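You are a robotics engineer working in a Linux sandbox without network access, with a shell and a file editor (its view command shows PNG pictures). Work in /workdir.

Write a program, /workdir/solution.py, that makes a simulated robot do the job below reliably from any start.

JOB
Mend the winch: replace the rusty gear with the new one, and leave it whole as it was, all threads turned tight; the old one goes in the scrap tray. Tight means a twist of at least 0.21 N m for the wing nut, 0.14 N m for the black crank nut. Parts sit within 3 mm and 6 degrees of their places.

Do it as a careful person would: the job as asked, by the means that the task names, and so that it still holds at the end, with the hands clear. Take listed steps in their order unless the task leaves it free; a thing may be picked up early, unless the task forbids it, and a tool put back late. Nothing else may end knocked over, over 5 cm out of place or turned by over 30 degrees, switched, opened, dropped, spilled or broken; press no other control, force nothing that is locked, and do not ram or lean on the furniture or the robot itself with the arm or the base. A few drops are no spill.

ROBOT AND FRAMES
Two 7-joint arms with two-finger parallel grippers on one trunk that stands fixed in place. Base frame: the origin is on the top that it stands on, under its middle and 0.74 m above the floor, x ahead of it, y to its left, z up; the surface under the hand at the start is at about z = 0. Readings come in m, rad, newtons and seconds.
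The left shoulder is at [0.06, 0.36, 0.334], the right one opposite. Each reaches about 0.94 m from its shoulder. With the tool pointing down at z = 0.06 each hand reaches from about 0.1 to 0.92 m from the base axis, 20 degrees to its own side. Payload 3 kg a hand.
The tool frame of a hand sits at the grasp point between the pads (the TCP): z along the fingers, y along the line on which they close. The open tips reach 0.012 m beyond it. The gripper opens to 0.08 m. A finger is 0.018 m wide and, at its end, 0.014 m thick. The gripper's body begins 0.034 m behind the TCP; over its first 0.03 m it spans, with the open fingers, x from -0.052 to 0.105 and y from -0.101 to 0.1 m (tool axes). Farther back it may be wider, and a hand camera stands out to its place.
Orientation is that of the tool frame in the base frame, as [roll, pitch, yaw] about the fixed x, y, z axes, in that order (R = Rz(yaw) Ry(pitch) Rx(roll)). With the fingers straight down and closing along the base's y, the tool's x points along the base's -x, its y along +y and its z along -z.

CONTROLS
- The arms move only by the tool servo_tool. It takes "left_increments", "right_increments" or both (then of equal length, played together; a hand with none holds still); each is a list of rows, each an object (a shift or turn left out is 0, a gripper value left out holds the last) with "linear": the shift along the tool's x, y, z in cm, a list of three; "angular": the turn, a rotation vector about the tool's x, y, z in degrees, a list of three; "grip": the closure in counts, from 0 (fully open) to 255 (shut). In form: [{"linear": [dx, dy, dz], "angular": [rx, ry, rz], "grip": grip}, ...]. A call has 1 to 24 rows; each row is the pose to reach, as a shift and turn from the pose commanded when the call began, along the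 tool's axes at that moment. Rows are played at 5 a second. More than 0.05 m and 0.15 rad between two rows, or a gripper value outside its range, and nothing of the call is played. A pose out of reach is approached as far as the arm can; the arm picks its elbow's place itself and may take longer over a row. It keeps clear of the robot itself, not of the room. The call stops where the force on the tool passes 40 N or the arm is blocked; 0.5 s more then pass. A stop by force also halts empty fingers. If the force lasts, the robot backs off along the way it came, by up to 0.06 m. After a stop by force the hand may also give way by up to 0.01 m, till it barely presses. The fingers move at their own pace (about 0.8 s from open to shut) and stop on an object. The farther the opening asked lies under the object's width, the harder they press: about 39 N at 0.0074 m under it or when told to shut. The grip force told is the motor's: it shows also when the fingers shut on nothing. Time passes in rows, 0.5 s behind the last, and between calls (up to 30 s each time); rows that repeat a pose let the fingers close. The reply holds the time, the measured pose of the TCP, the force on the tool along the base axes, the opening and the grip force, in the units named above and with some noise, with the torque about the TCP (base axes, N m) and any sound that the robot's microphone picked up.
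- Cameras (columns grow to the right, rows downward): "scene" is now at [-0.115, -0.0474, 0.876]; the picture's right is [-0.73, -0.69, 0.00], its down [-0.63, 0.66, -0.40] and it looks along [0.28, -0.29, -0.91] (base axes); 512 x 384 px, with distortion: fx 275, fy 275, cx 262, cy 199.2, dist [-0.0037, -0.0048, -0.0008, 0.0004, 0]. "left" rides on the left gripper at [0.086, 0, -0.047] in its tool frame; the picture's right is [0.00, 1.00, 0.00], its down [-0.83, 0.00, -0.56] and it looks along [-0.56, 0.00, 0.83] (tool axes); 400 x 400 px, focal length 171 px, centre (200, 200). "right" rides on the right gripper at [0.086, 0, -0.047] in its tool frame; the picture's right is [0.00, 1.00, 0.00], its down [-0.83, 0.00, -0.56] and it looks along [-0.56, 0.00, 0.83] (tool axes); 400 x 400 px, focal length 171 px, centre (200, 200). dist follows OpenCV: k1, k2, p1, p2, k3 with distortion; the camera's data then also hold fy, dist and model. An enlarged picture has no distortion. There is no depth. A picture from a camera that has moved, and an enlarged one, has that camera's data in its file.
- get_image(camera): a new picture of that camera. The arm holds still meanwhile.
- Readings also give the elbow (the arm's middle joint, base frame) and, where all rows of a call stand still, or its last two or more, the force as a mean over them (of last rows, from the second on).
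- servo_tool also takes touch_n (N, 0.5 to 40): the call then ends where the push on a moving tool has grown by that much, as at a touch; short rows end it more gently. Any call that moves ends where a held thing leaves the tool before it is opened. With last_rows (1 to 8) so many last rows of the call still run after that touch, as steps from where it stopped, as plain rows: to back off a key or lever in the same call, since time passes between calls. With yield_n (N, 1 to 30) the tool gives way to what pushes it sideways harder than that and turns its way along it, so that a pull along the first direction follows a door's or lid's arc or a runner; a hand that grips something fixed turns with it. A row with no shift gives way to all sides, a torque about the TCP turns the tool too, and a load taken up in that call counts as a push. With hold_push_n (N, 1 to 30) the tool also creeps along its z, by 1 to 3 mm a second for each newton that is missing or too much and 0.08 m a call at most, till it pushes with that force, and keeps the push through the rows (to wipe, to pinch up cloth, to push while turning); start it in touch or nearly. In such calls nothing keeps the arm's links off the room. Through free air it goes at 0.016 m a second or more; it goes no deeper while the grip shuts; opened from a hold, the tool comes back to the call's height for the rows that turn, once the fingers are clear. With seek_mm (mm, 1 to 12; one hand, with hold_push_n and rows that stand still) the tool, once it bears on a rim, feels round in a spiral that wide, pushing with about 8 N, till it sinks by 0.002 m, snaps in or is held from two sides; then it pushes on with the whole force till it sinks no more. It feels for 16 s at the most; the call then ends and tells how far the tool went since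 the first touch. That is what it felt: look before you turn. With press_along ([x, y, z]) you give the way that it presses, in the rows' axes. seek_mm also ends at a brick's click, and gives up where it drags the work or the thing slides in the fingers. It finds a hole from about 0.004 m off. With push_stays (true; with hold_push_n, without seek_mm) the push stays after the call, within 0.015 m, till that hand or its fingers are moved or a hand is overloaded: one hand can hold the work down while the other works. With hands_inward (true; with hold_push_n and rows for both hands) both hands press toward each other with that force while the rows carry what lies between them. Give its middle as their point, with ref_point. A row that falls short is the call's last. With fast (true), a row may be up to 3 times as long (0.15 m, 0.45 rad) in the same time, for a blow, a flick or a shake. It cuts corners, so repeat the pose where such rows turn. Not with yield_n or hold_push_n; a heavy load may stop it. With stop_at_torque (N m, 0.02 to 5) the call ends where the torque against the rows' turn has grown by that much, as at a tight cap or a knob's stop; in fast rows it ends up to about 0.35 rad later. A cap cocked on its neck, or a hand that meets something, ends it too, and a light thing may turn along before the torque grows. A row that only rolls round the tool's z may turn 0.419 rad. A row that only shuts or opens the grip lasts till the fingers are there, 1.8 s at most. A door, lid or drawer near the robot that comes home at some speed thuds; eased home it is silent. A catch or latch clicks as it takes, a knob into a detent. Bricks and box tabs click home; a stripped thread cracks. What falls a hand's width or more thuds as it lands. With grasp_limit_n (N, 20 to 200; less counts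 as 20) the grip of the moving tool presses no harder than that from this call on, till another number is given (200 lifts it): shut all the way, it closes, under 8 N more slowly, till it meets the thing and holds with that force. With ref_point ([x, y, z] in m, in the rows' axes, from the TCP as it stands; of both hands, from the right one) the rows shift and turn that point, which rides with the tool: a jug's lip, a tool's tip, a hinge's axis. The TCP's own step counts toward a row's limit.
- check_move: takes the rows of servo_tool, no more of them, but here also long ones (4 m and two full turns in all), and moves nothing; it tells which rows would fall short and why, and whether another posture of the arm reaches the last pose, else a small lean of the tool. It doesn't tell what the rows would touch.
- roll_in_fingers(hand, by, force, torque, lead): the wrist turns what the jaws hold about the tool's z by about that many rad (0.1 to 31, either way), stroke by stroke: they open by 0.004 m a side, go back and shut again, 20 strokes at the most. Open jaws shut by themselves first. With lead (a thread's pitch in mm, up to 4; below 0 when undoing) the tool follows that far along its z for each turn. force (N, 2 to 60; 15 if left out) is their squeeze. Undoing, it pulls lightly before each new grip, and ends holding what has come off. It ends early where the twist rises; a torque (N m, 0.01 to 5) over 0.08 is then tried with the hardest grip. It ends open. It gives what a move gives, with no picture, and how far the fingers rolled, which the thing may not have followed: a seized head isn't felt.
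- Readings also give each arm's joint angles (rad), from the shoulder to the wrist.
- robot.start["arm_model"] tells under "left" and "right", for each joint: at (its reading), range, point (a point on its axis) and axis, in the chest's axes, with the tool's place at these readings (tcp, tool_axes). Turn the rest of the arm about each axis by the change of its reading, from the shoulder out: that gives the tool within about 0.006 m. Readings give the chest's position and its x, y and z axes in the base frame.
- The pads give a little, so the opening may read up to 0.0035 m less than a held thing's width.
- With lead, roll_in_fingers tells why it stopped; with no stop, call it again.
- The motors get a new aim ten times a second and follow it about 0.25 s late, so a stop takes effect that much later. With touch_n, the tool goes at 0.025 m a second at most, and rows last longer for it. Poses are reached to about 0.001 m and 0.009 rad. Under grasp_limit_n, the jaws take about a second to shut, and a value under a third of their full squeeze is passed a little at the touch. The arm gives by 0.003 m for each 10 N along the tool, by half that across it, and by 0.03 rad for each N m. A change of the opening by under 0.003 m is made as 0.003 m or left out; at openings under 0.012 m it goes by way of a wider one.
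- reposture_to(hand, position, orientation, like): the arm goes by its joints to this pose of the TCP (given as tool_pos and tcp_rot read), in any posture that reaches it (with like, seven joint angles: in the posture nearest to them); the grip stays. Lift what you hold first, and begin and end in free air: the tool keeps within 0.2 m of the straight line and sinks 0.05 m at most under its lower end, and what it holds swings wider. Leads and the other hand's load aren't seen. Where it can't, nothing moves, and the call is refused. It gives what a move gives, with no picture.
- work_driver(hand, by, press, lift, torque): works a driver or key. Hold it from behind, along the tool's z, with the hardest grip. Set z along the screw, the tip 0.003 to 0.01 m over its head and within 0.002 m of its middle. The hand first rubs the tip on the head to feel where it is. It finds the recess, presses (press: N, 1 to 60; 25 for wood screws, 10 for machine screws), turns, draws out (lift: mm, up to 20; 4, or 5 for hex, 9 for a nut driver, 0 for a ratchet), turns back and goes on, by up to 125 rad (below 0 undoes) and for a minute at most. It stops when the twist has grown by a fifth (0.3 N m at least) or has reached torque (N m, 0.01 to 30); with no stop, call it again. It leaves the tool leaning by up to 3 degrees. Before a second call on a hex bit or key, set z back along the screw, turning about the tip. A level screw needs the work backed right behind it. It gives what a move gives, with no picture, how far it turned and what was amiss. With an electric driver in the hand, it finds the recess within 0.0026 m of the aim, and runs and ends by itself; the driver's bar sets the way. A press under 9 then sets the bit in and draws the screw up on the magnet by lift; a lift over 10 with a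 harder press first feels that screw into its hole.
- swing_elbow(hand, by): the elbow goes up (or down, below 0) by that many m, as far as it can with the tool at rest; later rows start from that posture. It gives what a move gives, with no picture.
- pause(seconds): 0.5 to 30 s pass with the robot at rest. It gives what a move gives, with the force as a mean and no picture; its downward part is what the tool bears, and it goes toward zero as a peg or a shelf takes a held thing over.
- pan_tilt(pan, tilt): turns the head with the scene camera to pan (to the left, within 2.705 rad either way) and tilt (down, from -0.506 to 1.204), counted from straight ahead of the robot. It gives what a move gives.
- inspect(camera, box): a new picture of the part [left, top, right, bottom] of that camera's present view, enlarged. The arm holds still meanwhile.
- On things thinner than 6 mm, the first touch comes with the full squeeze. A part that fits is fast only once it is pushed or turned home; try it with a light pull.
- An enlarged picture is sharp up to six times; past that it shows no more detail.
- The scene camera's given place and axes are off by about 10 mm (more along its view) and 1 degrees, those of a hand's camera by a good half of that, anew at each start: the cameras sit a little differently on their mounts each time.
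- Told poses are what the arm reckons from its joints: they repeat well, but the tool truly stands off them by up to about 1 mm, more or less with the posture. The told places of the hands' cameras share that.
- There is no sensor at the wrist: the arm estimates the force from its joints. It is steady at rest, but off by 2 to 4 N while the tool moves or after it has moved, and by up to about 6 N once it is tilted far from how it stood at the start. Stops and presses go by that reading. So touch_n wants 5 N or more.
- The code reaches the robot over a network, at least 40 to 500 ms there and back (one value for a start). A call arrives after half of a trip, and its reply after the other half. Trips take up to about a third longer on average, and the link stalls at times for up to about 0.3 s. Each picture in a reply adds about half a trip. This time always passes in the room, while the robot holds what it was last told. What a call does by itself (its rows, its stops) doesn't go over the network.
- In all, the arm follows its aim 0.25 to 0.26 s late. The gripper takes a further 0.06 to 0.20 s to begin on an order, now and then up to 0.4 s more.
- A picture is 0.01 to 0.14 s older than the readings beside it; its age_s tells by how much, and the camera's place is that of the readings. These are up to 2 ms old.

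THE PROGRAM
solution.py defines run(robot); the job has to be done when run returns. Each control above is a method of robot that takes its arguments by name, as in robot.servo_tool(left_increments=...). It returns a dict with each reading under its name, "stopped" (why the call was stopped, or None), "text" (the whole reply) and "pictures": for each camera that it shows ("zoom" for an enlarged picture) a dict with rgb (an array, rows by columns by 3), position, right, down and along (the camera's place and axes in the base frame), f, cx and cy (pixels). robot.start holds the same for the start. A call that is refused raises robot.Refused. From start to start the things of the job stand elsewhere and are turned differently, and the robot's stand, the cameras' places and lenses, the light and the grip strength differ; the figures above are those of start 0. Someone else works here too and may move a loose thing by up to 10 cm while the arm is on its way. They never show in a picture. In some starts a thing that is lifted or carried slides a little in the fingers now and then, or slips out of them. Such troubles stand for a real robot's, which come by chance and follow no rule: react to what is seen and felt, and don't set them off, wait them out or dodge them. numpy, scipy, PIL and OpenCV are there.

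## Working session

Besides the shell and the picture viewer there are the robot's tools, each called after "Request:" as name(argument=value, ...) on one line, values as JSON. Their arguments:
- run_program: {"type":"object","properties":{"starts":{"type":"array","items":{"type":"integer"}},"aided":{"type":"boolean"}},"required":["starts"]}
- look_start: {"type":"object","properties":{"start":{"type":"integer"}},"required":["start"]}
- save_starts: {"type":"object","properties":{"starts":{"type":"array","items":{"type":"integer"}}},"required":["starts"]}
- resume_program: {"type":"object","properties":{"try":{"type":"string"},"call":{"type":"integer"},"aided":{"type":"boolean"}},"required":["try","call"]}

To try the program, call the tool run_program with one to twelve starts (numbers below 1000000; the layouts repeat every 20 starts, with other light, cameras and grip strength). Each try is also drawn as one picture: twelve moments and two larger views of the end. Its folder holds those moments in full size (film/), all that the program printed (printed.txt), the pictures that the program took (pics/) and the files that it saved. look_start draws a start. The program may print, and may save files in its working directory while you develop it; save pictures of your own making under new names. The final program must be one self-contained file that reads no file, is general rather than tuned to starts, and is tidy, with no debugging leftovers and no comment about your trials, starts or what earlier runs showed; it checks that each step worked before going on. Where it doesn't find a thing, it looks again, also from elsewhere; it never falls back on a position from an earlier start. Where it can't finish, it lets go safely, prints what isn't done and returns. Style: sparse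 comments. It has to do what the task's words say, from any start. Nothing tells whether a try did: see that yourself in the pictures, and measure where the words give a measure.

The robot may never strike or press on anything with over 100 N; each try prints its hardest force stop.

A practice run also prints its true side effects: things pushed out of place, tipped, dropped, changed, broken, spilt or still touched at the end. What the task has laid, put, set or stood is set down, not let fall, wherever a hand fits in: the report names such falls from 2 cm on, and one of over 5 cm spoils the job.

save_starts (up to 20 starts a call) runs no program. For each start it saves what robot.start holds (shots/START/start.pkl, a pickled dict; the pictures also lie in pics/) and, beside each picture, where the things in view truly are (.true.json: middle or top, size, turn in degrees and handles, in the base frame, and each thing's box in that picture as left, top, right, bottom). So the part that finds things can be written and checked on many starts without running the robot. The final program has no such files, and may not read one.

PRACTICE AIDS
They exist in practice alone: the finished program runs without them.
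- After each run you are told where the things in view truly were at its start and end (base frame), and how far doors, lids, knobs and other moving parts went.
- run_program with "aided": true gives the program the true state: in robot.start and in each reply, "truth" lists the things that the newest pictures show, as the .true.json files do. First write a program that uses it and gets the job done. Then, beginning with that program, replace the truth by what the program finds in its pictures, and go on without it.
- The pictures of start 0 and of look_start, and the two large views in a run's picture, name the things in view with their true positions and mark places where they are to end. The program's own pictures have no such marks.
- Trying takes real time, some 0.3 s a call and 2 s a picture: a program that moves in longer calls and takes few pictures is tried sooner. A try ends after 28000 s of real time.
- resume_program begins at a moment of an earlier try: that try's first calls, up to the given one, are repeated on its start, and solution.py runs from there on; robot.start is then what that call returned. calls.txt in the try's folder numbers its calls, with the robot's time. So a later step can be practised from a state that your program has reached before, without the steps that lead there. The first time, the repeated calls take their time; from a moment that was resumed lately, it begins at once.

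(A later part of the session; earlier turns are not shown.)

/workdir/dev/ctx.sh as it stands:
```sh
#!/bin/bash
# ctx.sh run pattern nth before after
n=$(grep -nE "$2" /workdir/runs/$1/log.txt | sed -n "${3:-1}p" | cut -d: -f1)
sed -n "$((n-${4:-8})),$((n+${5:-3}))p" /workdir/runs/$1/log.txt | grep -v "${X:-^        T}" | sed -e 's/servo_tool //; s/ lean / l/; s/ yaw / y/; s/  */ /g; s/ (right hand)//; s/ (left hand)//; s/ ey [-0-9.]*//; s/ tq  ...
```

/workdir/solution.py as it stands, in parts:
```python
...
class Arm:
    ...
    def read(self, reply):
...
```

```bash
cd /workdir && grep -E "^   > (park|grasp|drag|find)|plan \(|^!!|^==" runs/092_start338/log.txt | head -24 | cut -c1-140;  W=170 X=NOTHING dev/ctx.sh 092_start338 'is stuck' 1 12 2; X=NOTHING W=150 dev/ctx.sh 091_start346 'does not go home' 1 60 0 | grep -E "STOP|T new|hold|nominal|match|T winch" | head -30; grep -n "STOP.*limit" runs/091_start341/log.txt | cut -c1-200
```

```text
== step 12 screw_on wing nut after call 629
   > park wing nut  
     plan ('right', '[-2.7 7.4 13.2] yaw -70.0 lean 71.8', '[118.6 -695.4 7.5] yaw 44.3 lean 90.7')
   > grasp right wing nut 
   > park wing nut  
     plan ('right', '[-2.8 7.9 12.0] yaw -70.8 lean 45.1', '[132.9 -774.1 3.6] yaw -44.8 lean 28.6')
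   > grasp right wing nut 
!! Trying again: the wing nut is stuck
   > find wing nut
     plan ('right', '[0.0 0.0 24.0] yaw 180.0 lean 0.0', '[189.5 48.6 58.0] yaw -133.3 lean 0.0')
   > grasp right wing nut 
!! The wing nut is tight: 0.44 N m.
== step 13 screw_on wing nut after call 792
     plan ('right', '[0.0 0.0 24.0] yaw 0.0 lean 0.0', '[293.8 159.2 58.0] yaw 46.6 lean 0.0')
   > grasp right wing nut 
!! The wing nut is tight: 0.60 N m.
== step 14 put_on crank after call 901
     plan ('right', '[0.0 0.0 18.5] yaw 0.0 lean 0.0', '[261.8 125.6 83.5] yaw 48.3 lean 0.0')
   > grasp right crank 
== step 15 screw_on black nut after call 930
     plan ('right', '[0.0 0.0 15.5] yaw 0.0 lean 0.0', '[261.3 125.0 100.0] yaw 106.8 lean 0.0')
   > grasp right black nut 
!! The black nut is tight: 0.43 N m.
== step 16 put_back after call 1007
 match n298 [119.2 -695.8 7.5] y45.0 l89.4 q 0.70 (0.1s)
 #668 right=1 t1142 [130.4 -701.5 41.4] y-25.9 l44.1 f[-1. -1. 4.] w 44.9 q3 -0.15 q2 0.40
 #669 right=8 touch=8 t1144 [130.3 -701.5 15.6] y-25.8 l44.1 f[0. 1. 5.] w 44.9 q3 -0.15 q2 0.48
 #670 right=1 t1146 [130.4 -701.4 16.7] y-25.8 l44.1 f[0. 1. 8.] w 30.4 q3 -0.15 q2 0.48
 > lift right wing nut
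 #671 right=4 touch=12 t1147 [130.1 -701.7 20.7] y-25.7 l44.3 f[-1. -0. 9.] w 13.2 q3 -0.15 q2 0.47 STOP row 2: touch; line
 SLID? wing nut [ 4. -0.2 -2.3] tilt 85 vs 89.5
 T wing nut [0.126, -0.7, 0.016] y49.0 t85 z-0.003 & [0.35, -0.66, 0.01] y0.0 t0 z0.0
 #672 right=2 touch=25 t1148 [129.9 -702.3 20.0] y-25.7 l44.5 f[-3. -0. 24.] w 13.4 q3 -0.15 q2 0.47
 SLID? wing nut [ 4.5 0.4 -2.8] tilt 84 vs 89.8
 #673 right=1 t1150 [129.9 -702.3 19.8] y-25.7 l44.5 f[ 1. -0. 2.] w 27.3 q3 -0.15 q2 0.47
 #674 right=1 t1151 [130.0 -700.6 44.0] y-25.7 l44.1 f[ 0. -1. 1.] w 27.3 q3 -0.16 q2 0.39
!! Trying again: the wing nut is stuck
 > recover
 #675 right=1 t1152 [130.0 -700.7 43.9] y-25.7 l44.1 f[ 1. -1. 1.] w 33.2 q3 -0.16 q2 0.39
 #379 left_=3 touch=6 t757 [280.0 -152.7 101.0] y-86.6 l0.1 f[ 1. 0. -1.] w 16.8 q3 0.26 q2 0.42 STOP row 2: touch; line
 #382 left_=3 touch=6 t760 [279.9 -152.5 100.9] y-76.6 l0.1 f[ 1. 0. -1.] w 16.8 q3 0.24 q2 0.41 STOP row 3: touch; line
 T new gear [0.28, -0.152, 0.056] y-106.0 t0 z0.012
 #383 left_=24 hold_=4 t766 [279.6 -152.9 100.8] y-76.6 l0.3 f[-1. 2. 4.] w 16.8 q3 0.24 q2 0.41
 #385 left_=3 touch=6 t768 [279.5 -152.8 100.8] y-76.6 l0.1 f[-1. -0. -1.] w 16.8 q3 0.24 q2 0.41 STOP row 3: touch; line
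 T new gear [0.28, -0.153, 0.056] y-106.0 t0 z0.012
 #388 left_=3 touch=6 t771 [279.9 -153.0 100.9] y-90.1 l0.2 f[ 1. 0. -2.] w 16.8 q3 0.28 q2 0.42 STOP row 3: touch; line
 T new gear [0.28, -0.153, 0.056] y-120.0 t0 z0.012
 #389 left_=24 hold_=4 t777 [279.5 -152.9 100.8] y-90.1 l0.1 f[-1. 0. 1.] w 16.8 q3 0.28 q2 0.42
 #391 left_=3 touch=6 t779 [279.6 -152.8 101.0] y-90.1 l0.2 f[-0. -1. -4.] w 16.8 q3 0.29 q2 0.42 STOP row 3: touch; line
 T new gear [0.391, -0.26, 0.068] y-150.0 t0 z0.025
 nominal q 0.36 [390.3 -260.2 27.7] y30.3 l0.2
 match n228 [390.4 -260.0 25.0] y30.3 l0.3 q 0.72 (0.2s)
 hold [-0.1 -0.0 88.6] y-150.1 l0.3 slid True change [ 0.44 -0.01 2.83] [-0.03 -0.23 -0.06] world [390.6 -260.0 25.0] yaw 30.3 lean 0.2
 #400 left_=10 touch=6 t797 [391.0 -260.8 88.7] y-119.8 l0.1 f[-1. -1. -2.] w 16.8 q3 0.06 q2 0.78 STOP row 10: touch; line
 T new gear [0.391, -0.261, 0.044] y-150.0 t0 z0.0
 T new gear [0.391, -0.26, 0.044] y-150.0 t0 z0.0
 match n228 [390.8 -260.3 -0.0] y30.6 l0.0 q 0.73 (0.1s)
195:  #126 servo_tool left_=1 t300 [210.0 -0.4 17.3] yaw -120.1 lean 0.3 f[0. 1. 0.] tq 0.09 w 45.7 q3 0.01 q7 -0.84 q2 0.36 ey 0.19 STOP row 1 (left hand): the force on the tool passed its limit at 4
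```

```bash
cd /workdir && cat dev/build.sh && dev/build.sh && wc -l solution.py src/*.py && python3 -c "import ast;ast.parse(open('solution.py').read())" && ls runs | tail -5
```

```text
#!/bin/bash
# build.sh [extra files...]: src layers plus extras -> solution.py
cd /workdir; cat src/*.py "$@" > solution.py; python3 -m py_compile solution.py && wc -l solution.py
2064 solution.py
  2064 solution.py
   185 src/10_geometry.py
    84 src/20_shapes.py
   249 src/30_vision.py
    80 src/35_colour.py
   283 src/40_arm.py
   234 src/50_things.py
   201 src/60_eyes.py
   310 src/70_hands.py
   438 src/80_job.py
  4128 total
091_start345
091_start346
091_start347
091_start349
092_start338
```

```bash
cd /workdir && cat src/80_job.py
```

```text
STROKE = PI / 2  # the wrist turns a nut this far to either side of its middle
FIRM = 0.43  # N m: tight for any of the nuts, with room for the friction of the part under it
CREEP = 0.04  # rad by which tightening the black nut turns the crank along


class Job(Hands):
    def __init__(self, robot):
        super().__init__(robot)
        self.arm = None  # the arm that works on the winch

    def plan_slide(self, places, costs):
        """The easiest arm, hold and place to slide the winch to."""
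        winch, overlap, foot, options = self.winch, self.bench.overlap, self.winch.outline()[::6], []
        near, wide = self.heights(winch, margin=0), self.heights(winch, margin=0.035)
        for hold, arm in itertools.product(winch.holds(), self.arms):
            start, ends = winch.pose @ hold, places @ hold
            total = costs + winch.effort(places, hold) + 3 * (arm.strain(start) + arm.strain(ends)) + 0.02 * abs(arm.wrist(start))
            for k in (total + 3 * overlap(wide, ends, BODY).clip(0)).argsort()[:60]:
                way = winch.sweep(places[k], hold)
                if overlap(near, way, foot).max() < 0.002 and overlap(near, way @ hold, BODY).max() < 0:
                    tight = overlap(wide, way, foot).max().clip(0) + overlap(wide, way @ hold, BODY).max().clip(0)
                    options.append((total[k] + 3 * (tight + arm.strain(way @ hold).max()), arm, hold, way))
        for _, arm, hold, way in sorted(options, key=lambda option: option[0])[:80]:
            if self.feasible(arm, arm.strain(way @ hold).max(), way[2::2] @ hold, way[0] @ hold):
                return arm, hold, way[-1]
        raise NoWay('the winch cannot be moved to where it is needed')

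    def slide_winch(self, places, costs):
        winch = self.winch
        arm, hold, place = self.plan_slide(places, costs)
        hold = self.grasp(arm, winch, hold)
        arm.held = winch
        arm.follow(winch.sweep(place, hold) @ hold, 0.005, 0.03)
        self.release(arm)
        self.sight(arm, winch)
        if norm((winch.pose - place)[:2, 3]) > 0.015 or abs(heading(inverse(place) @ winch.pose)) > 0.15:
            raise Setback('the winch did not follow the hand')

    def awkward(self, arm, places):
        """For each place: how far the winch's pins lie out of easy reach, and how deep the hand on them cuts into things."""
        pins = np.array([[-STUD, 0, 0], [STUD, 0, 0], [SPINDLE, 0, 0]])
        swept = np.concatenate([pin + 0.11 * circle(16) + 0.105 * Z for pin in pins])
        crowding = arm.crowding(pins @ places[:, :3, :3].transpose(0, 2, 1) + places[:, None, :3, 3]).max(1)
        return crowding + self.bench.overlap(self.heights(self.winch, margin=0.005), places, swept).clip(0)

    def errands(self, arm):
        return sum(0.01 * (arm.crowding(self.where(thing)[:3, 3]) > 0.01) for thing in (self.new, self.tray))

    def choose_arm(self):
        self.arm = min(self.arms, key=lambda arm: self.awkward(arm, self.winch.pose[None])[0] + self.errands(arm))

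    def work_places(self, arms):
        """Places for the winch, and how badly each suits the work of one of these arms."""
        now = self.winch.pose
        places = np.array([moved(T, shift) for T in turned(now, np.linspace(-1.2, 1.2, 13)) for shift in grid(0.25, 0.0125)])
        places = places[np.min([arm.crowding(places[:, :3, 3]) for arm in arms], 0) < 0.01]
        costs = np.min([20 * self.awkward(arm, places) + self.errands(arm) for arm in arms], 0)
        costs += 20 * self.bench.overlap(self.heights(self.winch, margin=0.025), places, self.winch.outline()[::6]).clip(0)
        return places, costs + np.linalg.norm((places - now)[:, :3, 3], axis=1)

    def make_room(self):
        """Chooses the arm for the work; a winch that stands too near the robot is slid clear of it."""
        self.choose_arm()
        if self.awkward(self.arm, self.winch.pose[None])[0] > 0.015:
            self.slide_winch(*self.work_places(self.arms))
            self.choose_arm()

    def draw_back(self, part):
        """Slides the winch away from a part that lies beside it."""

        def gap(places):
            local = np.linalg.inv(places) @ part.pose
            return np.hypot((abs(local[..., 0, 3]) - STUD).clip(0), local[..., 1, 3])

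        if gap(self.winch.pose) > 0.15:
            raise NoWay('there is no way to get at the %s' % part.name)
        part.lost = True
        places, costs = self.work_places([self.arm])
        farther = gap(places) > gap(self.winch.pose) + 0.025
        self.slide_winch(places[farther], (costs + 4 * (0.15 - gap(places)).clip(0))[farther])
        part.lost = False

    def bring_out(self, part, users):
        """Parks a part for these arms, or at least makes room for a hold on it."""
        try:
            self.park(part, self.arms, users)
        except NoWay:
            if part not in self.loose():
                raise
            with contextlib.suppress(NoWay):
                return self.drag(part)
            self.draw_back(part)

    def tidy(self):
        """Parks the parts that have dropped onto other things or close to them, as far as a hand gets at them."""
        for part in sorted(self.loose(self.winch, self.tray), key=lambda part: -part.corners()[:, 2].min()):
            if part.stray and self.heights(part, margin=0.04)[self.bench.footprint(part.corners())].max() > 0:
                with contextlib.suppress(NoWay):
                    self.park(part, self.arms, [self.arm])

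    def put_back(self):
        off = inverse(self.origin) @ self.winch.pose
        if norm(off[:2, 3]) > 0.025 or abs(heading(off)) > 0.3:
            misses = grid(0.01, 0.005, (X, Y, 10 * Z))
            self.slide_winch(np.array([self.origin @ level([x, y, 0], yaw) for x, y, yaw in misses]), abs(misses) @ [3, 3, 0.3])

    def calibrate(self):
        """Fits the camera's mount and the winch to close pictures from three sides."""
        arm, winch, views, poses = self.arm, self.winch, [], []
        for wrist in (-1.7, 0, 1.7):
            self.travel(arm, arm.over(winch.pose[:3, 3] + 0.15 * Z, wrist), 0.04)
            views.append(arm.look(np.r_[winch.corners(), apply(arm.at, fingertips(arm.width))], 0.02))
            self.trace(views[-1], winch)
            poses.append(fit(views[-1:], winch.shape, winch.pose, (0.01, 0.01, 0.01, 0.03, 0.03, 0.2)))
        if max(norm((T - poses[0])[:3, 3]) for T in poses) > 0.015:
            raise Setback('the winch has moved')
        T = reconcile(views, winch.shape, poses)
        arm.mount.error[:3] += T[2, 3] * arm.mount.told[2, :3]
        winch.pose = level(T[:3, 3] * [1, 1, 0], heading(T))
        for part in [self.crank] + self.wings:
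            self.trace_fitted(views[-1], part)
        self.crank.seat = winch.fitted[self.crank]

    def on_axis(self, nut, wrist, height):
        """The tool's pose on a nut that stands that high over its seat."""
        return self.arm.over(apply(self.winch.pose @ nut.seat, nut.grip + height * Z), wrist)

    def spiral(self, nut, start, end, swing, lift=0.0):
        """Poses that turn the hand about the nut's axis and follow its thread."""
        wrists = np.linspace(start, end, 1 + min(23, math.ceil(abs(end - start) / swing)))
        return [self.on_axis(nut, wrist, nut.height(wrist - start) + lift) for wrist in wrists]

    def note(self, nut, angle, wrist):
        nut.undone += angle
        seat = inverse(self.winch.pose) @ self.on_axis(nut, wrist, nut.height()) @ inverse(hand(nut.grip, 0))
        self.winch.take(nut, seat)

    def turn_nut(self, nut, start, end, swing=0.32, **options):
        """Turns a nut with the fingers as they are; gives the wrist's angle reached, and whether the twist stopped it."""
        arm = self.arm
        lead = math.copysign(nut.play * (arm.width > nut.width + 0.005), end - start)
        stopped = arm.play(self.spiral(nut, arm.wrist(arm.goal), end + lead, swing), **options)
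        reached = np.clip(arm.wrist(arm.goal) - lead, min(start, end), max(start, end))
        self.note(nut, reached - start, reached)
        if stopped and 'torque' not in stopped and not (lead and 'left the tool' in stopped):
            raise Setback('the hand was stopped on the %s' % nut.name)
        return reached, bool(stopped)

    def regrip(self, nut, start, end):
        """Lets the nut go, turns back and takes it again for driving."""
        arm, height = self.arm, nut.height()
        if abs(arm.joints[2]) > 1:
            arm.jaws(nut.opening)
            arm.straighten()
        rows = [(wrist, 0) for wrist in np.linspace(arm.wrist(arm.goal), start, 3)]
        rows += [(wrist, nut.hop) for wrist in np.linspace(start, end, 9)]
        rows += [(end, share * nut.hop) for share in (0.6, 0.3, 0, 0)]
        poses = [self.on_axis(nut, wrist, height + above) for wrist, above in rows]
        stopped = arm.play(poses, {2: nut.opening, len(rows) - 1: nut.driving})
        if stopped or (arm.at - arm.goal)[2, 3] > 0.002 and arm.force[2] > 4 or not (nut.driving or arm.grips(nut.width)):
            raise Setback('the fingers missed the %s' % nut.name)

    def comes_off(self):
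        """Tells by a light pull whether the nut in the fingers is free."""
        arm = self.arm
        start, z = arm.goal, arm.at[2, 3]
        for height in (0.003, 0.005):
            arm.play([moved(start, (z - start[2, 3] + height) * Z)] * 2)
            if arm.at[2, 3] - z < height - 0.002 or arm.force[2] < -7:
                arm.play([start])
                return False
        return True

    def grasp_nut(self, nut, wrist):
        """Takes a nut on its thread with the wrist as near to that angle as it goes; gives the angle."""
        arm, holds = self.arm, nut.holds()
        angles = [arm.wrist(self.where(nut) @ hold) for hold in holds]
        self.grasp(arm, nut, holds[np.argmin([abs(angle - wrist) + 10 * (abs(angle) > 2.4) for angle in angles])])
        return arm.wrist(arm.at)

    def unscrew(self, nut):
        """Runs a nut up its thread, and keeps hold of it for the last turn."""
        arm = self.arm
        wrist = self.grasp_nut(nut, -STROKE)
        for _ in range(30):
            if nut.undone > 0.9 * THREAD and arm.grips(nut.width) and self.comes_off():
                nut.in_hand = inverse(hand(nut.grip, 0))
                return self.lift(arm, nut)
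            if wrist > STROKE - 0.1 and nut.driving and nut.undone + PI > 0.9 * THREAD:
                arm.jaws(nut.opening + 0.005)
                wrist = self.grasp_nut(nut, -STROKE)
            elif wrist > STROKE - 0.1:
                self.regrip(nut, wrist, wrist - PI)
                wrist -= PI
            wrist = self.turn_nut(nut, wrist, STROKE, stop_at_torque=0.7)[0]
        raise Stuck('the %s does not come off' % nut.name)

    def take_off(self, part):
        if isinstance(part, Nut) and part in self.winch.fitted:
            self.unscrew(part)
        for arm in self.arms:
            if arm.held:
                self.park(arm.held, [arm], [self.arm])
        if part in self.winch.fitted:
            self.park(part, [self.arm], [self.arm])
        self.tidy()

    def in_tray(self, part):
        return part in self.loose() and (abs(apply(inverse(self.tray.pose), part.corners()))[:, :2] < [0.078, 0.063]).all()

    def tray_plan(self, arms, freedom):
        shifts, freedom = grid(0.03, 0.015) * [1.5, 1, 1], max(freedom, self.old.fallen())
        stance = self.old.stances(freedom)[0]
        places = np.array([self.tray.pose @ level(shift + 0.004 * Z, yaw) @ stance
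                           for shift in shifts for yaw in np.arange(12) * PI / 6])
        return self.choose(self.old, places, np.repeat(np.linalg.norm(shifts, axis=1), 12), arms, freedom)

    def scrap(self):
        """Takes the rusty gear to the tray, by way of the bench if one hand can't do it."""
        old, tray = self.old, self.tray
        if self.in_tray(old):
            return
        plan = self.tray_plan([self.arm], 0)
        if not plan and (old in self.winch.fitted or self.arm.held):
            self.park(old, [self.arm], {self.arm, min(self.arms, key=lambda arm: arm.crowding(tray.pose[:3, 3]))})
        plan = plan or self.tray_plan(self.arms, 1)
        if not plan:
            self.bring_out(old, self.arms)
            raise Setback('the scrap tray is hard to reach')
        arm, place = plan[0], inverse(tray.pose) @ self.take_up(old, plan)
        self.travel(arm, moved(tray.pose @ place, 0.05 * Z) @ inverse(old.in_hand))
        self.trace(arm.look(tray.corners(), 0.025), tray)
        self.set_down(arm, tray.pose @ place)
        if not self.in_tray(old):
            raise Setback('the rusty gear is not in the tray')

    def fetch(self, part, seats):
        """Picks a part up; gives the one of these seats that suits the wrist best."""
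        for attempt in range(6):
            places = np.array([self.winch.pose @ seat for seat in seats])
            plan = not part.fallen() and self.choose(part, places, np.zeros(len(places)), [self.arm], seats=True)
            if plan and plan[0] is self.arm:
                return inverse(self.winch.pose) @ self.take_up(part, plan)
            self.shunned += [self.where(part)] * (attempt > 1)
            self.bring_out(part, [self.arm] if self.arm.crowding(self.where(part)[:3, 3]) < 0.01 else self.arms)
        raise Stuck('the %s cannot be taken in the way it has to be fitted' % part.name)

    def align(self, part, seat, height):
        """Brings the held part that high over its seat, after a look at both."""
        arm, winch = self.arm, self.winch

        def over(above):
            return winch.pose @ moved(seat, (height + above) * Z) @ inverse(part.in_hand)

        aside = 0.1 * winch.pose[:3, 1] * (part is self.plate)  # the plate would hide the winch
        self.travel(arm, min((moved(over(0.022), sign * aside) for sign in (-1, 1)), key=lambda T: arm.strain(T) + 0.1 * T[0, 3]))
        self.trace(arm.look(winch.corners(), 0.025), winch)
        self.go(arm, over(0.022))
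        if self.trace_held(arm):
            arm.move(over(0.022))
        if max(arm.lower(over(0.01)), arm.lower(over(0))) > 0.003:
            self.start_over(part, 'met something over the winch')

    def start_over(self, part, reason):
        """Takes the held part back to the bench, to be gripped afresh."""
        self.lift(self.arm, part)
        self.park(part, [self.arm], [self.arm])
        raise Setback('the %s %s' % (part.name, reason))

    def push_home(self, part, place):
        """Lowers the held part onto its place. Where it catches, it is rubbed round lightly, then tried a little turned."""
        arm = self.arm
        sizes = np.r_[np.linspace(0.001, 0.003, 21), 0.002, 0, 0]
        shifts = sizes[:, None] * [turn(0.75 * k * Z)[0] for k in range(24)]
        homes = [place @ level(0 * Z, k * 0.0006 / part.lever) @ inverse(part.in_hand) for k in (0, 1, -1, 2, -2, 0)]
        for home, following in zip(homes, homes[1:]):
            for rubbed in (False, True):
                if arm.lower(moved(home, -0.004 * Z)) < 0.006:
                    if home is not homes[0]:
                        arm.play([homes[0]])
                    return
                if not rubbed:
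                    arm.play([moved(arm.goal, shift) for shift in shifts], hold_push_n=4)
                    arm.goal = moved(arm.goal, (arm.at - arm.goal)[2, 3] * Z)
                arm.rise(arm.at[2, 3] + 0.002)
            arm.follow([moved(following, (arm.goal - following)[2, 3] * Z)])
        self.start_over(part, 'does not go home')

    def is_home(self, part):
        return part in self.winch.fitted and (self.winch.fitted[part] - part.seat)[2, 3] < 0.003

    def put_on(self, part):
        arm, winch = self.arm, self.winch
        seat = level(part.seat[:3, 3], heading(self.crank.seat) + CREEP if part in (self.crank, self.new) else 0)
        if self.is_home(part) and abs(wrap(heading(winch.fitted[part]) - heading(seat), part.period)) < 0.08:
            return
        seat = self.fetch(part, turned(seat, np.arange(0, 6, part.period)))
        self.align(part, seat, PIN_TOP + 0.002 - seat[2, 3])
        self.push_home(part, winch.pose @ seat)
        self.release(arm)
        winch.take(part, seat)
        self.sight(arm, part)
        if not self.is_home(part):
            raise Setback('the %s is not home' % part.name)
        if part is self.crank and abs(heading(inverse(seat) @ winch.fitted[part])) > 0.04:
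            self.turn_home(part, seat)

    def turn_home(self, part, seat):
        """Turns a fitted part on its pin until it points the right way."""
        arm = self.arm
        hold = self.grasp(arm, part, min(part.holds(), key=lambda hold: arm.miss(self.where(part) @ hold)))
        arm.follow([self.winch.pose @ seat @ hold], swing=0.03)
        self.release(arm)
        self.winch.take(part, seat)
        self.sight(arm, part)

    def start_thread(self, nut):
        """Sets a nut on its thread and gives it the first half turn."""
        arm = self.arm
        nut.undone = THREAD
        self.fetch(nut, turned(nut.seat, np.arange(0, 6, nut.period or PI / 6)))
        hold = hand(nut.grip, hand_yaw(inverse(nut.in_hand)))
        self.align(nut, inverse(self.winch.pose) @ self.on_axis(nut, STROKE, 0) @ inverse(hold), nut.height() + 0.004)
        skew = inverse(nut.in_hand @ hold)
        lift = arm.lower(self.on_axis(nut, STROKE, 0) @ skew, 5) - nut.height() - 0.001
        arm.play([T @ skew for T in self.spiral(nut, STROKE, -STROKE, 0.14, lift)])
        if self.comes_off():
            self.start_over(nut, 'did not catch the thread')
        arm.held = None
        self.note(nut, -2 * STROKE, -STROKE)

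    def engage(self, nut):
        """Closes the fingers for driving."""
        arm = self.arm
        if abs(arm.width - max(nut.driving, nut.width)) > 0.004:
            arm.jaws(nut.driving)
        if not (nut.driving or arm.grips(nut.width)):
            raise Setback('the fingers missed the %s' % nut.name)

    def twist(self, nut):
        """How hard the fingers twist the nut: the change of the wrist's reading as they let go."""
        arm = self.arm
        arm.rest()
        loaded = arm.twist
        arm.jaws(nut.opening + 0.007)
        arm.rest()
        return loaded - arm.twist

    def screw_on(self, nut):
        """Runs a nut down its thread, and tightens it in small steps until it is firm, or tight and turning no farther."""
        arm = self.arm
        if nut in self.winch.fitted and nut.undone > THREAD - STROKE:
            self.unscrew(nut)
        if nut in self.winch.fitted:
            wrist = self.grasp_nut(nut, STROKE)
        else:
            self.start_thread(nut)
            wrist = -STROKE
        twists, stopped, limit = [0.0], False, min(nut.undone, 0) - PI
        while twists[-1] < FIRM and sum(twist > nut.tight + 0.05 for twist in twists) < 12:
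            if nut.undone < limit:
                raise Setback('the %s does not get tight' % nut.name)
            if wrist < 0.1 - STROKE:
                self.regrip(nut, wrist, wrist + PI)
                wrist += PI
            self.engage(nut)
            if nut.undone > 0.5 and twists[-1] < 0.1 and not stopped:
                wrist, stopped = self.turn_nut(nut, wrist, max(wrist - nut.undone + 0.3, -STROKE), stop_at_torque=0.45)
            else:
                step = 0.05 if stopped or max(twists[-3:]) > 0.15 else 0.12
                wrist, stopped = self.turn_nut(nut, wrist, wrist - step, 0.06)
                twists.append(self.twist(nut))
        arm.rise(arm.goal[2, 3] + 0.03)
        if nut.undone > THREAD / 3:
            self.unscrew(nut)
            self.start_over(nut, 'jammed on its thread')
        print('The %s is tight: %.2f N m.' % (nut.name, twists[-1]))

    def steps(self):
        """What is to be done, in order: the words for it, the method and its arguments."""
        steps = [('find the things', self.survey), ('make room', self.make_room), ('measure the winch', self.calibrate)]
        steps += [('take the %s off' % part.name, self.take_off, part) for part in self.stack[::-1]]
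        steps += [('scrap the rusty gear', self.scrap)]
        steps += [('fit the %s' % part.name, self.screw_on if isinstance(part, Nut) else self.put_on, part)
                  for part in [self.new] + self.stack]
        return steps + [('put the winch back', self.put_back), ('clear the hands', self.make_way)]

    def recover(self):
        """Gets the hands clear, and finds what was lost."""
        for arm in self.arms:
            arm.goal = arm.at
            if arm.held is self.winch or not arm.held and arm.at[2, 3] < OVER:
                arm.let_go(0.006)
                arm.retreat(OVER + 0.02)
            elif arm.held:
                self.lift(arm, arm.held)
            arm.unfold()
        for thing in self.loose():
            if thing.lost:
                self.find(thing)

    def do(self, step, *parts):
        for attempt in range(8):
            try:
                if attempt:
                    self.recover()
                return step(*parts)
            except (Setback, self.robot.Refused) as trouble:
                print('Trying again:', trouble)
        raise Stuck('too many setbacks')

    def give_up(self):
        """Puts down what the hands hold, and takes them away."""
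        for arm in self.arms:
            if arm.held not in (None, self.winch):
                    self.lift(arm, arm.held)
                    self.park(arm.held, [arm], [arm])
                if arm.held:
                    arm.lower(moved(arm.goal, -arm.goal[2, 3] * Z))
                arm.let_go(GAP)
                arm.rise(HIGH)


def run(robot):
    job = Job(robot)
    steps = job.steps()
    for k, (_, *step) in enumerate(steps):
        try:
            job.do(*step)
        except Exception as trouble:  # whatever it is, the hands let go safely
            job.give_up()
            print('Stopped: %s. Not done: %s.' % (trouble, ', '.join(words for words, *_ in steps[k:])))
            return
    print('The winch is mended.')
```

```bash
cd /workdir && cat src/70_hands.py
```

```text
OVER = 0.135  # empty fingers pass over the loose parts, wherever they are


def hover(T):
    return moved(T, max(0.03, OVER - T[2, 3]) * Z)


class Hands(Eyes):
    """Moves the hands and carries things."""

    def __init__(self, robot):
        super().__init__(robot)
        self.shunned = []  # places where setting something down went wrong
        self.missed = []  # poses in which the fingers failed to get hold

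    def route(self, arm, start, end, field, points):
        """A way that stays low but clears everything; it ends over end if that isn't clear."""
        poses = arm.line(start, end)
        z = poses[:, 2, 3]
        needed = np.maximum(z + self.bench.overlap(field, poses, points) + 0.018 + 0.02 * arm.bumps, min(z[0], z[-1]))
        needed[[0, -1]] = np.maximum(needed[[0, -1]], z[[0, -1]])
        steps = np.linalg.norm(np.diff(poses[:, :2, 3], axis=0), axis=1) + 0.1 * abs(np.diff(arm.wrist(poses))) + 0.002
        along = np.r_[0, np.cumsum(steps)]
        poses[:, 2, 3] = (needed - abs(along[:, None] - along)).max(1)
        return poses

    def load(self, part, in_hand, width):
        """Points of the hand and of what it holds, in the tool's axes."""
        return np.concatenate([BODY, fingertips(width)] + ([apply(in_hand, part.outline())] if part else []))

    def way(self, arm, target, width=None):
        """Raises the hand as the way to the target needs it, and gives that way."""
        if not arm.held:
            arm.rise(min(OVER, target[2, 3]))
        points = self.load(arm.held, arm.held and arm.held.in_hand, max(width or 0, arm.width))
        poses = self.route(arm, arm.goal, target, self.heights(), points)
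        arm.rise(poses[0, 2, 3])
        return poses

    def untwist(self, arm):
        """Unwinds the shoulder: with the elbow swung out, the hand passes the place where the upper arm stands upright."""
        arm.run_through(self.way(arm, arm.station(0.47, 0.95)), 0.01)
        if arm.twisted():
            arm.swing(-0.03)
            arm.move(arm.station(0.63, 0.95), 0.01)

    def go(self, arm, target, width=None, within=0.003):
        for _ in range(3):
            if arm.twisted():
                self.untwist(arm)
            arm.straighten()
            outward = arm.inward(target) < min(0.6, arm.inward(arm.goal) - 0.2)
            aslant = lean(target @ FLIP) > 0.2 and norm((target - arm.goal)[:3, 3]) > 0.3
            *stretches, last = np.array_split(self.way(arm, target, width), 4 if outward or aslant else 1)
            for stretch in stretches:
                arm.run_through(stretch, 0.03)
                arm.straighten()
                if arm.twisted():
                    break
            else:
                return arm.run_through(last, within, width=width)
        arm.hampered = True
        raise Setback('the %s arm keeps winding up' % arm.side)

    def make_way(self, *arms):
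        """Sends the other arms to their places of rest."""
        for arm in self.arms:
            if arm not in arms and not arm.resting():
                self.go(arm, arm.home, within=0.01)
                arm.straighten()

    def travel(self, arm, target, width=None, within=0.003):
        self.make_way(arm)
        self.go(arm, target, width, within)
        arm.straighten()

    def look_about(self, arm, stations):
        """Wide pictures from high up; a station is a distance and a bearing from the shoulder, and the hand's yaw."""
        views = []
        for radius, inward, yaw in stations:
            self.travel(arm, hand(arm.station(radius, inward)[:3, 3], arm.sign * yaw), within=0.01)
            views.append(arm.look())
        return views

    def survey(self):
        """Looks along the bench with both hands, maps it, and finds the winch, the new gear and the tray."""
        for arm in self.arms:
            arm.rise(HIGH)
            arm.straighten()
        views = []
        for arm in sorted(self.arms, key=lambda arm: -arm.inward(arm.at)):
            own = self.look_about(arm, [(0.36, 0.8, PI / 2), (0.34, -0.15, -1.0)])
            sight_fingers(own + [View(self.robot.start['pictures'][arm.side], arm.mount, self.robot.start[arm.side + '_width'])])
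            self.bench.learn(*own)
            outward = max(angle for angle in (0.15, 0.5, 0.8)
                          if angle < 0.2 or self.bench.is_bare(arm.station(0.35, -angle)[:3, 3] - 0.13 * arm.sign * Y))
            arm.home = arm.station(0.35, -outward)
            views += own + self.look_about(arm, [(0.35, -outward, 1.3)])
            self.bench.learn(views[-1])
        further = list(itertools.product([(0.33, 0.1, 1.5), (0.4, 1.0, 0.5), (0.4, 0.4, -0.5)], self.arms))
        for thing in (self.winch, self.new, self.tray):
            while not self.spot(views, thing):
                if not further:
                    raise Stuck('the %s is nowhere to be seen' % thing.name)
                station, arm = further.pop()
                views += self.look_about(arm, [station])
            self.bench.bare |= self.bench.footprint(thing.corners(), 0.02)
        self.origin = self.winch.pose
        for arm in self.arms:
            fit([view for view in views if view.mount is arm.mount], self.winch.shape, self.origin, ON_BENCH, mount=arm.mount)

    def find(self, thing):
        """Looks for a thing that has slipped or was moved, from several sides and ever farther round."""
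        last, cells = thing.pose[:3, 3], self.bench.cells
        arm = min(self.arms, key=lambda arm: arm.crowding(last) + 0.1 * arm.resting())
        over = cells.reshape(-1, 3)[(self.bench.distance(last) + 10 * arm.crowding(cells)).argmin()]
        guesses, checked = [], [(0, None)]
        for wrist, height, reach in ((0, 0.2, 0.12), (1.7, 0.2, 0.12), (-1.7, 0.2, 0.15),
                                     (0.8, 0.3, 0.35), (-0.8, 0.3, 0.35), (1.7, 0.2, 0.35)):
            with contextlib.suppress(Setback):
                self.travel(arm, arm.over(over + height * Z, wrist), within=0.01)
            if thing in [self.old, self.new] + self.stack and self.on_seat(arm, thing):
                return
            checked += [self.second_look(arm, thing, *guess) for guess in guesses]
            quality, T = max(checked, key=lambda entry: entry[0])
            if quality > thing.SEEN + 0.05 + 0.1 * (reach < 0.2):
                return self.found_at(thing, T)
            guesses = self.guesses(arm, thing, reach, thorough=wrist != 0)
        raise Stuck('the %s is lost' % thing.name)

    def choose(self, part, places, costs, arms, freedom=0, seats=False):
        """The easiest arm, hold and place to carry a part to, or None. Seats on the winch are known to have room."""
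        holder = [arm for arm in self.arms if arm.held is part]
        source = holder[0].goal @ part.in_hand if holder else self.where(part)
        fields, options = [self.heights(part, margin=margin) for margin in (0.015, 0.005 * (freedom < 2), 0)], []
        for hold in [inverse(part.in_hand)] if holder else part.holds(freedom):
            opening = part.span(hold) + GAP
            start, ends = source @ hold, places @ hold
            cramped, blocked = (not holder and part not in self.winch.fitted and max(
                0, self.bench.overlap(wide, start[None], BODY)[0], self.bench.overlap(near, start[None], fingertips(opening))[0])
                for wide, near in zip(fields, fields[1:]))
            able = holder or [arm for arm in arms if arm.strain(start) < 0.2]
            misses = sum(mismatch(start, T) < 0.015 for T in self.missed) * (not holder and part not in self.winch.fitted)
            unfit = seats and not part.fits_from(hold)
            if not able or unfit or misses > 1 or blocked > 0.003 or apply(start, BODY)[:, 2].min() < 0.004:
                continue
            crowded = self.bench.overlap(fields[0], ends, self.load(part, inverse(hold), opening)).clip(0) * (not seats)
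            for arm in able:
                strain = (arm.strain(ends) + (0 if holder else arm.strain(start))) * (4 if part.fallen() and not freedom else 1)
                total = costs + 3 * (strain + cramped) + 10 * (blocked + crowded)
                total += 0.2 * (lean(start @ FLIP) + misses) + 2 * opening
                total += 0.02 * (abs(arm.wrist(start)) + abs(arm.wrist(ends))) + 0.05 * arm.resting()
                best = [k for k in total.argsort() if crowded[k] < 0.001][:2 if freedom < 2 else 1]
                options += [(total[k], strain[k], arm, hold, places[k]) for k in best]
        for _, strain, arm, hold, place in sorted(options, key=lambda option: option[0])[:(25, 45, 150)[freedom]]:
            start, end = source @ hold, place @ hold
            onward = self.route(arm, start, end, fields[0], self.load(part, inverse(hold), part.span(hold)))
            if self.feasible(arm, strain, [*onward[::5], end, moved(end, 0.04 * Z), hover(end)], start):
                return arm, hold, place
        return None

    def feasible(self, arm, strain, onward, start):
        """Tells whether the arm gets to start and along the onward way; the robot is asked where that is in doubt."""
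        apart = min(norm((T - other.home)[:2, 3]) for T in onward for other in self.arms if other is not arm)
        if strain < 0.2 and (strain > 0.005 or apart < 0.3):
            self.make_way(arm)
            way = self.route(arm, arm.goal, start if arm.held else hover(start), self.heights(), self.load(None, None, 0.05))
            return arm.reaches([*way[::5], start, *onward])
        return strain < 0.2

    def spots(self, part, arms, carriers, freedom):
        """Places on the bench within easy reach of these arms, and what it costs to use each."""
        cells = self.bench.cells[::4, ::4]

        def distance(T):
            return np.linalg.norm(cells - T[:3, 3] * [1, 1, 0], axis=-1)

        crowding = sum(arm.crowding(cells) for arm in arms)
        apart = [(self.tray.pose, 0.21, 2), (self.winch.pose, 0.17, 2)] + [(other.pose, 0.11, 1) for other in self.loose(part)]
        apart += [(arm.home, 0.25, 8) for arm in self.arms if {*arms, *carriers} - {arm}] + [(T, 0.08, 8) for T in self.shunned]
        cost = sum(weight * (gap - distance(T)).clip(0) for T, gap, weight in apart)
        cost += 0.4 * distance(self.where(part)) + 10 * crowding + 2 * (0.13 - self.bench.elbow_room()[::4, ::4]).clip(0)
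        free = (self.heights(part, margin=0.04)[::4, ::4] < 0) & (crowding < 0.01)
        best = cost[free].argsort()[:250]
        options = [(level(p, k * PI / 6) @ stance, value + lean(stance)) for stance in part.stances(freedom)
                   for p, value in zip(cells[free][best], cost[free][best]) for k in range(12)]
        if not options:
            raise NoWay('there is no room on the bench for the %s' % part.name)
        places, costs = (np.array(column) for column in zip(*options))
        return places, costs + (self.hindrance(part, places, arms) if freedom else 0)

    def hindrance(self, part, places, arms):
        """How hard it would be for one of the arms to take a proper hold of the part at each place."""
        field, points, weight = self.heights(part), self.load(None, None, 0.05), 12 if part.fallen() else 3
        return np.min([weight * arm.strain(places @ hold) + 10 * self.bench.overlap(field, places @ hold, points).clip(0)
                       for hold in part.holds() or part.holds(1) or part.holds(2) for arm in arms], 0)

    def nearest_hold(self, part, hold, wanted):
        """The same hold on a part that was seen anew, turned by the part's symmetry toward the wanted pose."""
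        off = turn_vector((inverse(self.where(part)) @ wanted @ inverse(hold))[:3, :3])[2]
        return level(0 * Z, off - (wrap(off, part.period) if part.period else 0)) @ hold

    def grasp(self, arm, part, hold):
        """Takes a part in the fingers after a look at it; gives the hold that it used."""
        wanted, width = self.where(part) @ hold, part.span(hold)
        self.missed.append(wanted)
        self.travel(arm, hover(wanted), width + GAP)
        while True:
            self.sight(arm, part)
            hold = self.nearest_hold(part, hold, wanted)
            target = self.where(part) @ hold
            gap = max((arm.goal - target)[2, 3], 0.025)
            arm.move(moved(target, gap * Z))
            if gap < 0.06:
                break
            arm.move(moved(target, 0.025 * Z), touch_n=12)
        self.missed[-1] = target
        if arm.lower(target, 8) > 0.002:
            raise Setback('the fingers came down on something beside the %s' % part.name)
        arm.jaws(0)
        if not arm.grips(width):
            raise Setback('the fingers missed the %s' % part.name)
        off = inverse(arm.at) @ self.missed.pop()
        part.in_hand = pose(off[:3, 3] * [1, 0, 1], turn(turn_vector(off[:3, :3]) * Y)) @ inverse(hold)
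        return hold

    def lift(self, arm, part):
        """Draws a grasped part straight up until it is clear; one that sticks is put back."""
        start, seat = arm.goal, self.winch.fitted.get(part)
        if seat is not None:
            self.winch.give_up(part)
        arm.held, part.stray = part, False
        depth = self.bench.overlap(self.heights(margin=0.01), arm.goal[None], apply(part.in_hand, part.outline()))[0]
        if not arm.pull(max(depth, 0) + 0.018, 12):
            arm.lower(start, 25)
            self.release(arm)
            if seat is None:
                part.lost = True
            else:
                self.winch.take(part, seat)
            raise Setback('the %s is stuck' % part.name)

    def set_down(self, arm, place):
        part = arm.held
        self.shunned.append(place)
        self.travel(arm, moved(place, 0.028 * Z) @ inverse(part.in_hand))
        self.trace_held(arm)
        target = place @ inverse(part.in_hand)
        arm.move(moved(target, max((arm.goal @ part.in_hand - place)[2, 3], 0.01) * Z))
        if (arm.goal - target)[2, 3] > 0.03:
            arm.move(moved(target, 0.02 * Z), touch_n=12)
        if arm.lower(moved(target, -0.008 * Z)) > 0.016:
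            raise Setback('the %s met something before it stood' % part.name)
        self.shunned.pop()
        self.release(arm)
        if lean(place) < 0.6:  # it settles on its foot
            part.pose = level(np.r_[part.pose[:2, 3], place[2, 3] * (lean(place) < 0.1)], heading(part.pose))
        self.sight(arm, part)

    def release(self, arm):
        arm.let_go(GAP)
        arm.rise(arm.goal[2, 3] + 0.03)

    def take_up(self, part, plan):
        """Lifts a part as planned, unless it is in the hand; gives the place, as the hold now needs it."""
        arm, hold, place = plan
        if arm.held is not part:
            place = place @ hold @ inverse(self.grasp(arm, part, hold))
            self.lift(arm, part)
        return place

    def plan_drag(self, part):
        """An arm and its way to draw a part into the open with shut fingers."""
        overlap, field, points = self.bench.overlap, self.heights(part, margin=0.005), self.load(None, None, 0)
        middle, shifts = centre(part.corners()), grid(0.3, 0.02)
        slides = np.array([[pose(share * shift) for share in np.linspace(0, 1, 10)] for shift in shifts])
        costs = self.hindrance(part, slides[:, -1] @ part.pose, self.arms) + 0.3 * np.linalg.norm(shifts, axis=1)
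        core, options = middle + 0.6 * (apply(part.pose, part.outline()[::4]) - middle), []
        unmoved = costs[len(costs) // 2]
        clear = [k for k in costs.argsort() if costs[k] < unmoved - 0.03 and overlap(field, slides[k], core).max() < 0]
        for k, yaw, tilt in itertools.product(clear[:60], np.arange(24) * PI / 12, (0, 0.3, -0.3)):
            way = slides[k] @ pose(middle + 0.012 * Z) @ leaning(yaw, tilt, False)
            if overlap(field, way, points).max() < 0:
                options += [(costs[k] + 3 * arm.strain(way).max() + 0.1 * abs(tilt), arm, way) for arm in self.arms]
        for _, arm, way in sorted(options, key=lambda option: option[0])[:20]:
            if self.feasible(arm, arm.strain(way).max(), [*way, hover(way[-1])], way[0]):
                return arm, way
        raise NoWay('there is no way to get at the %s' % part.name)

    def drag(self, part):
        arm, way = self.plan_drag(part)
        self.travel(arm, hover(way[0]), 0)
        self.sight(arm, part)
        arm.move(moved(way[0], 0.03 * Z), touch_n=12)
        height = arm.lower(moved(way[0], -0.01 * Z)) - 0.01
        arm.follow([moved(way[-1], height * Z)], 0.008, hold_push_n=6)
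        part.pose = moved(part.pose, (arm.at - way[0])[:3, 3] * [1, 1, 0])
        arm.goal = arm.at
        arm.rise(OVER)
        self.sight(arm, part)

    def park(self, part, arms, users):
        """Carries a part with one of the arms to a free place that the users reach."""
        for freedom in range(1 if part in self.winch.fitted else 3):
            plan = self.choose(part, *self.spots(part, users, arms, freedom), arms, freedom)
            if plan:
                return self.set_down(plan[0], self.take_up(part, plan))
        raise NoWay('there is no way to put the %s aside' % part.name)
```

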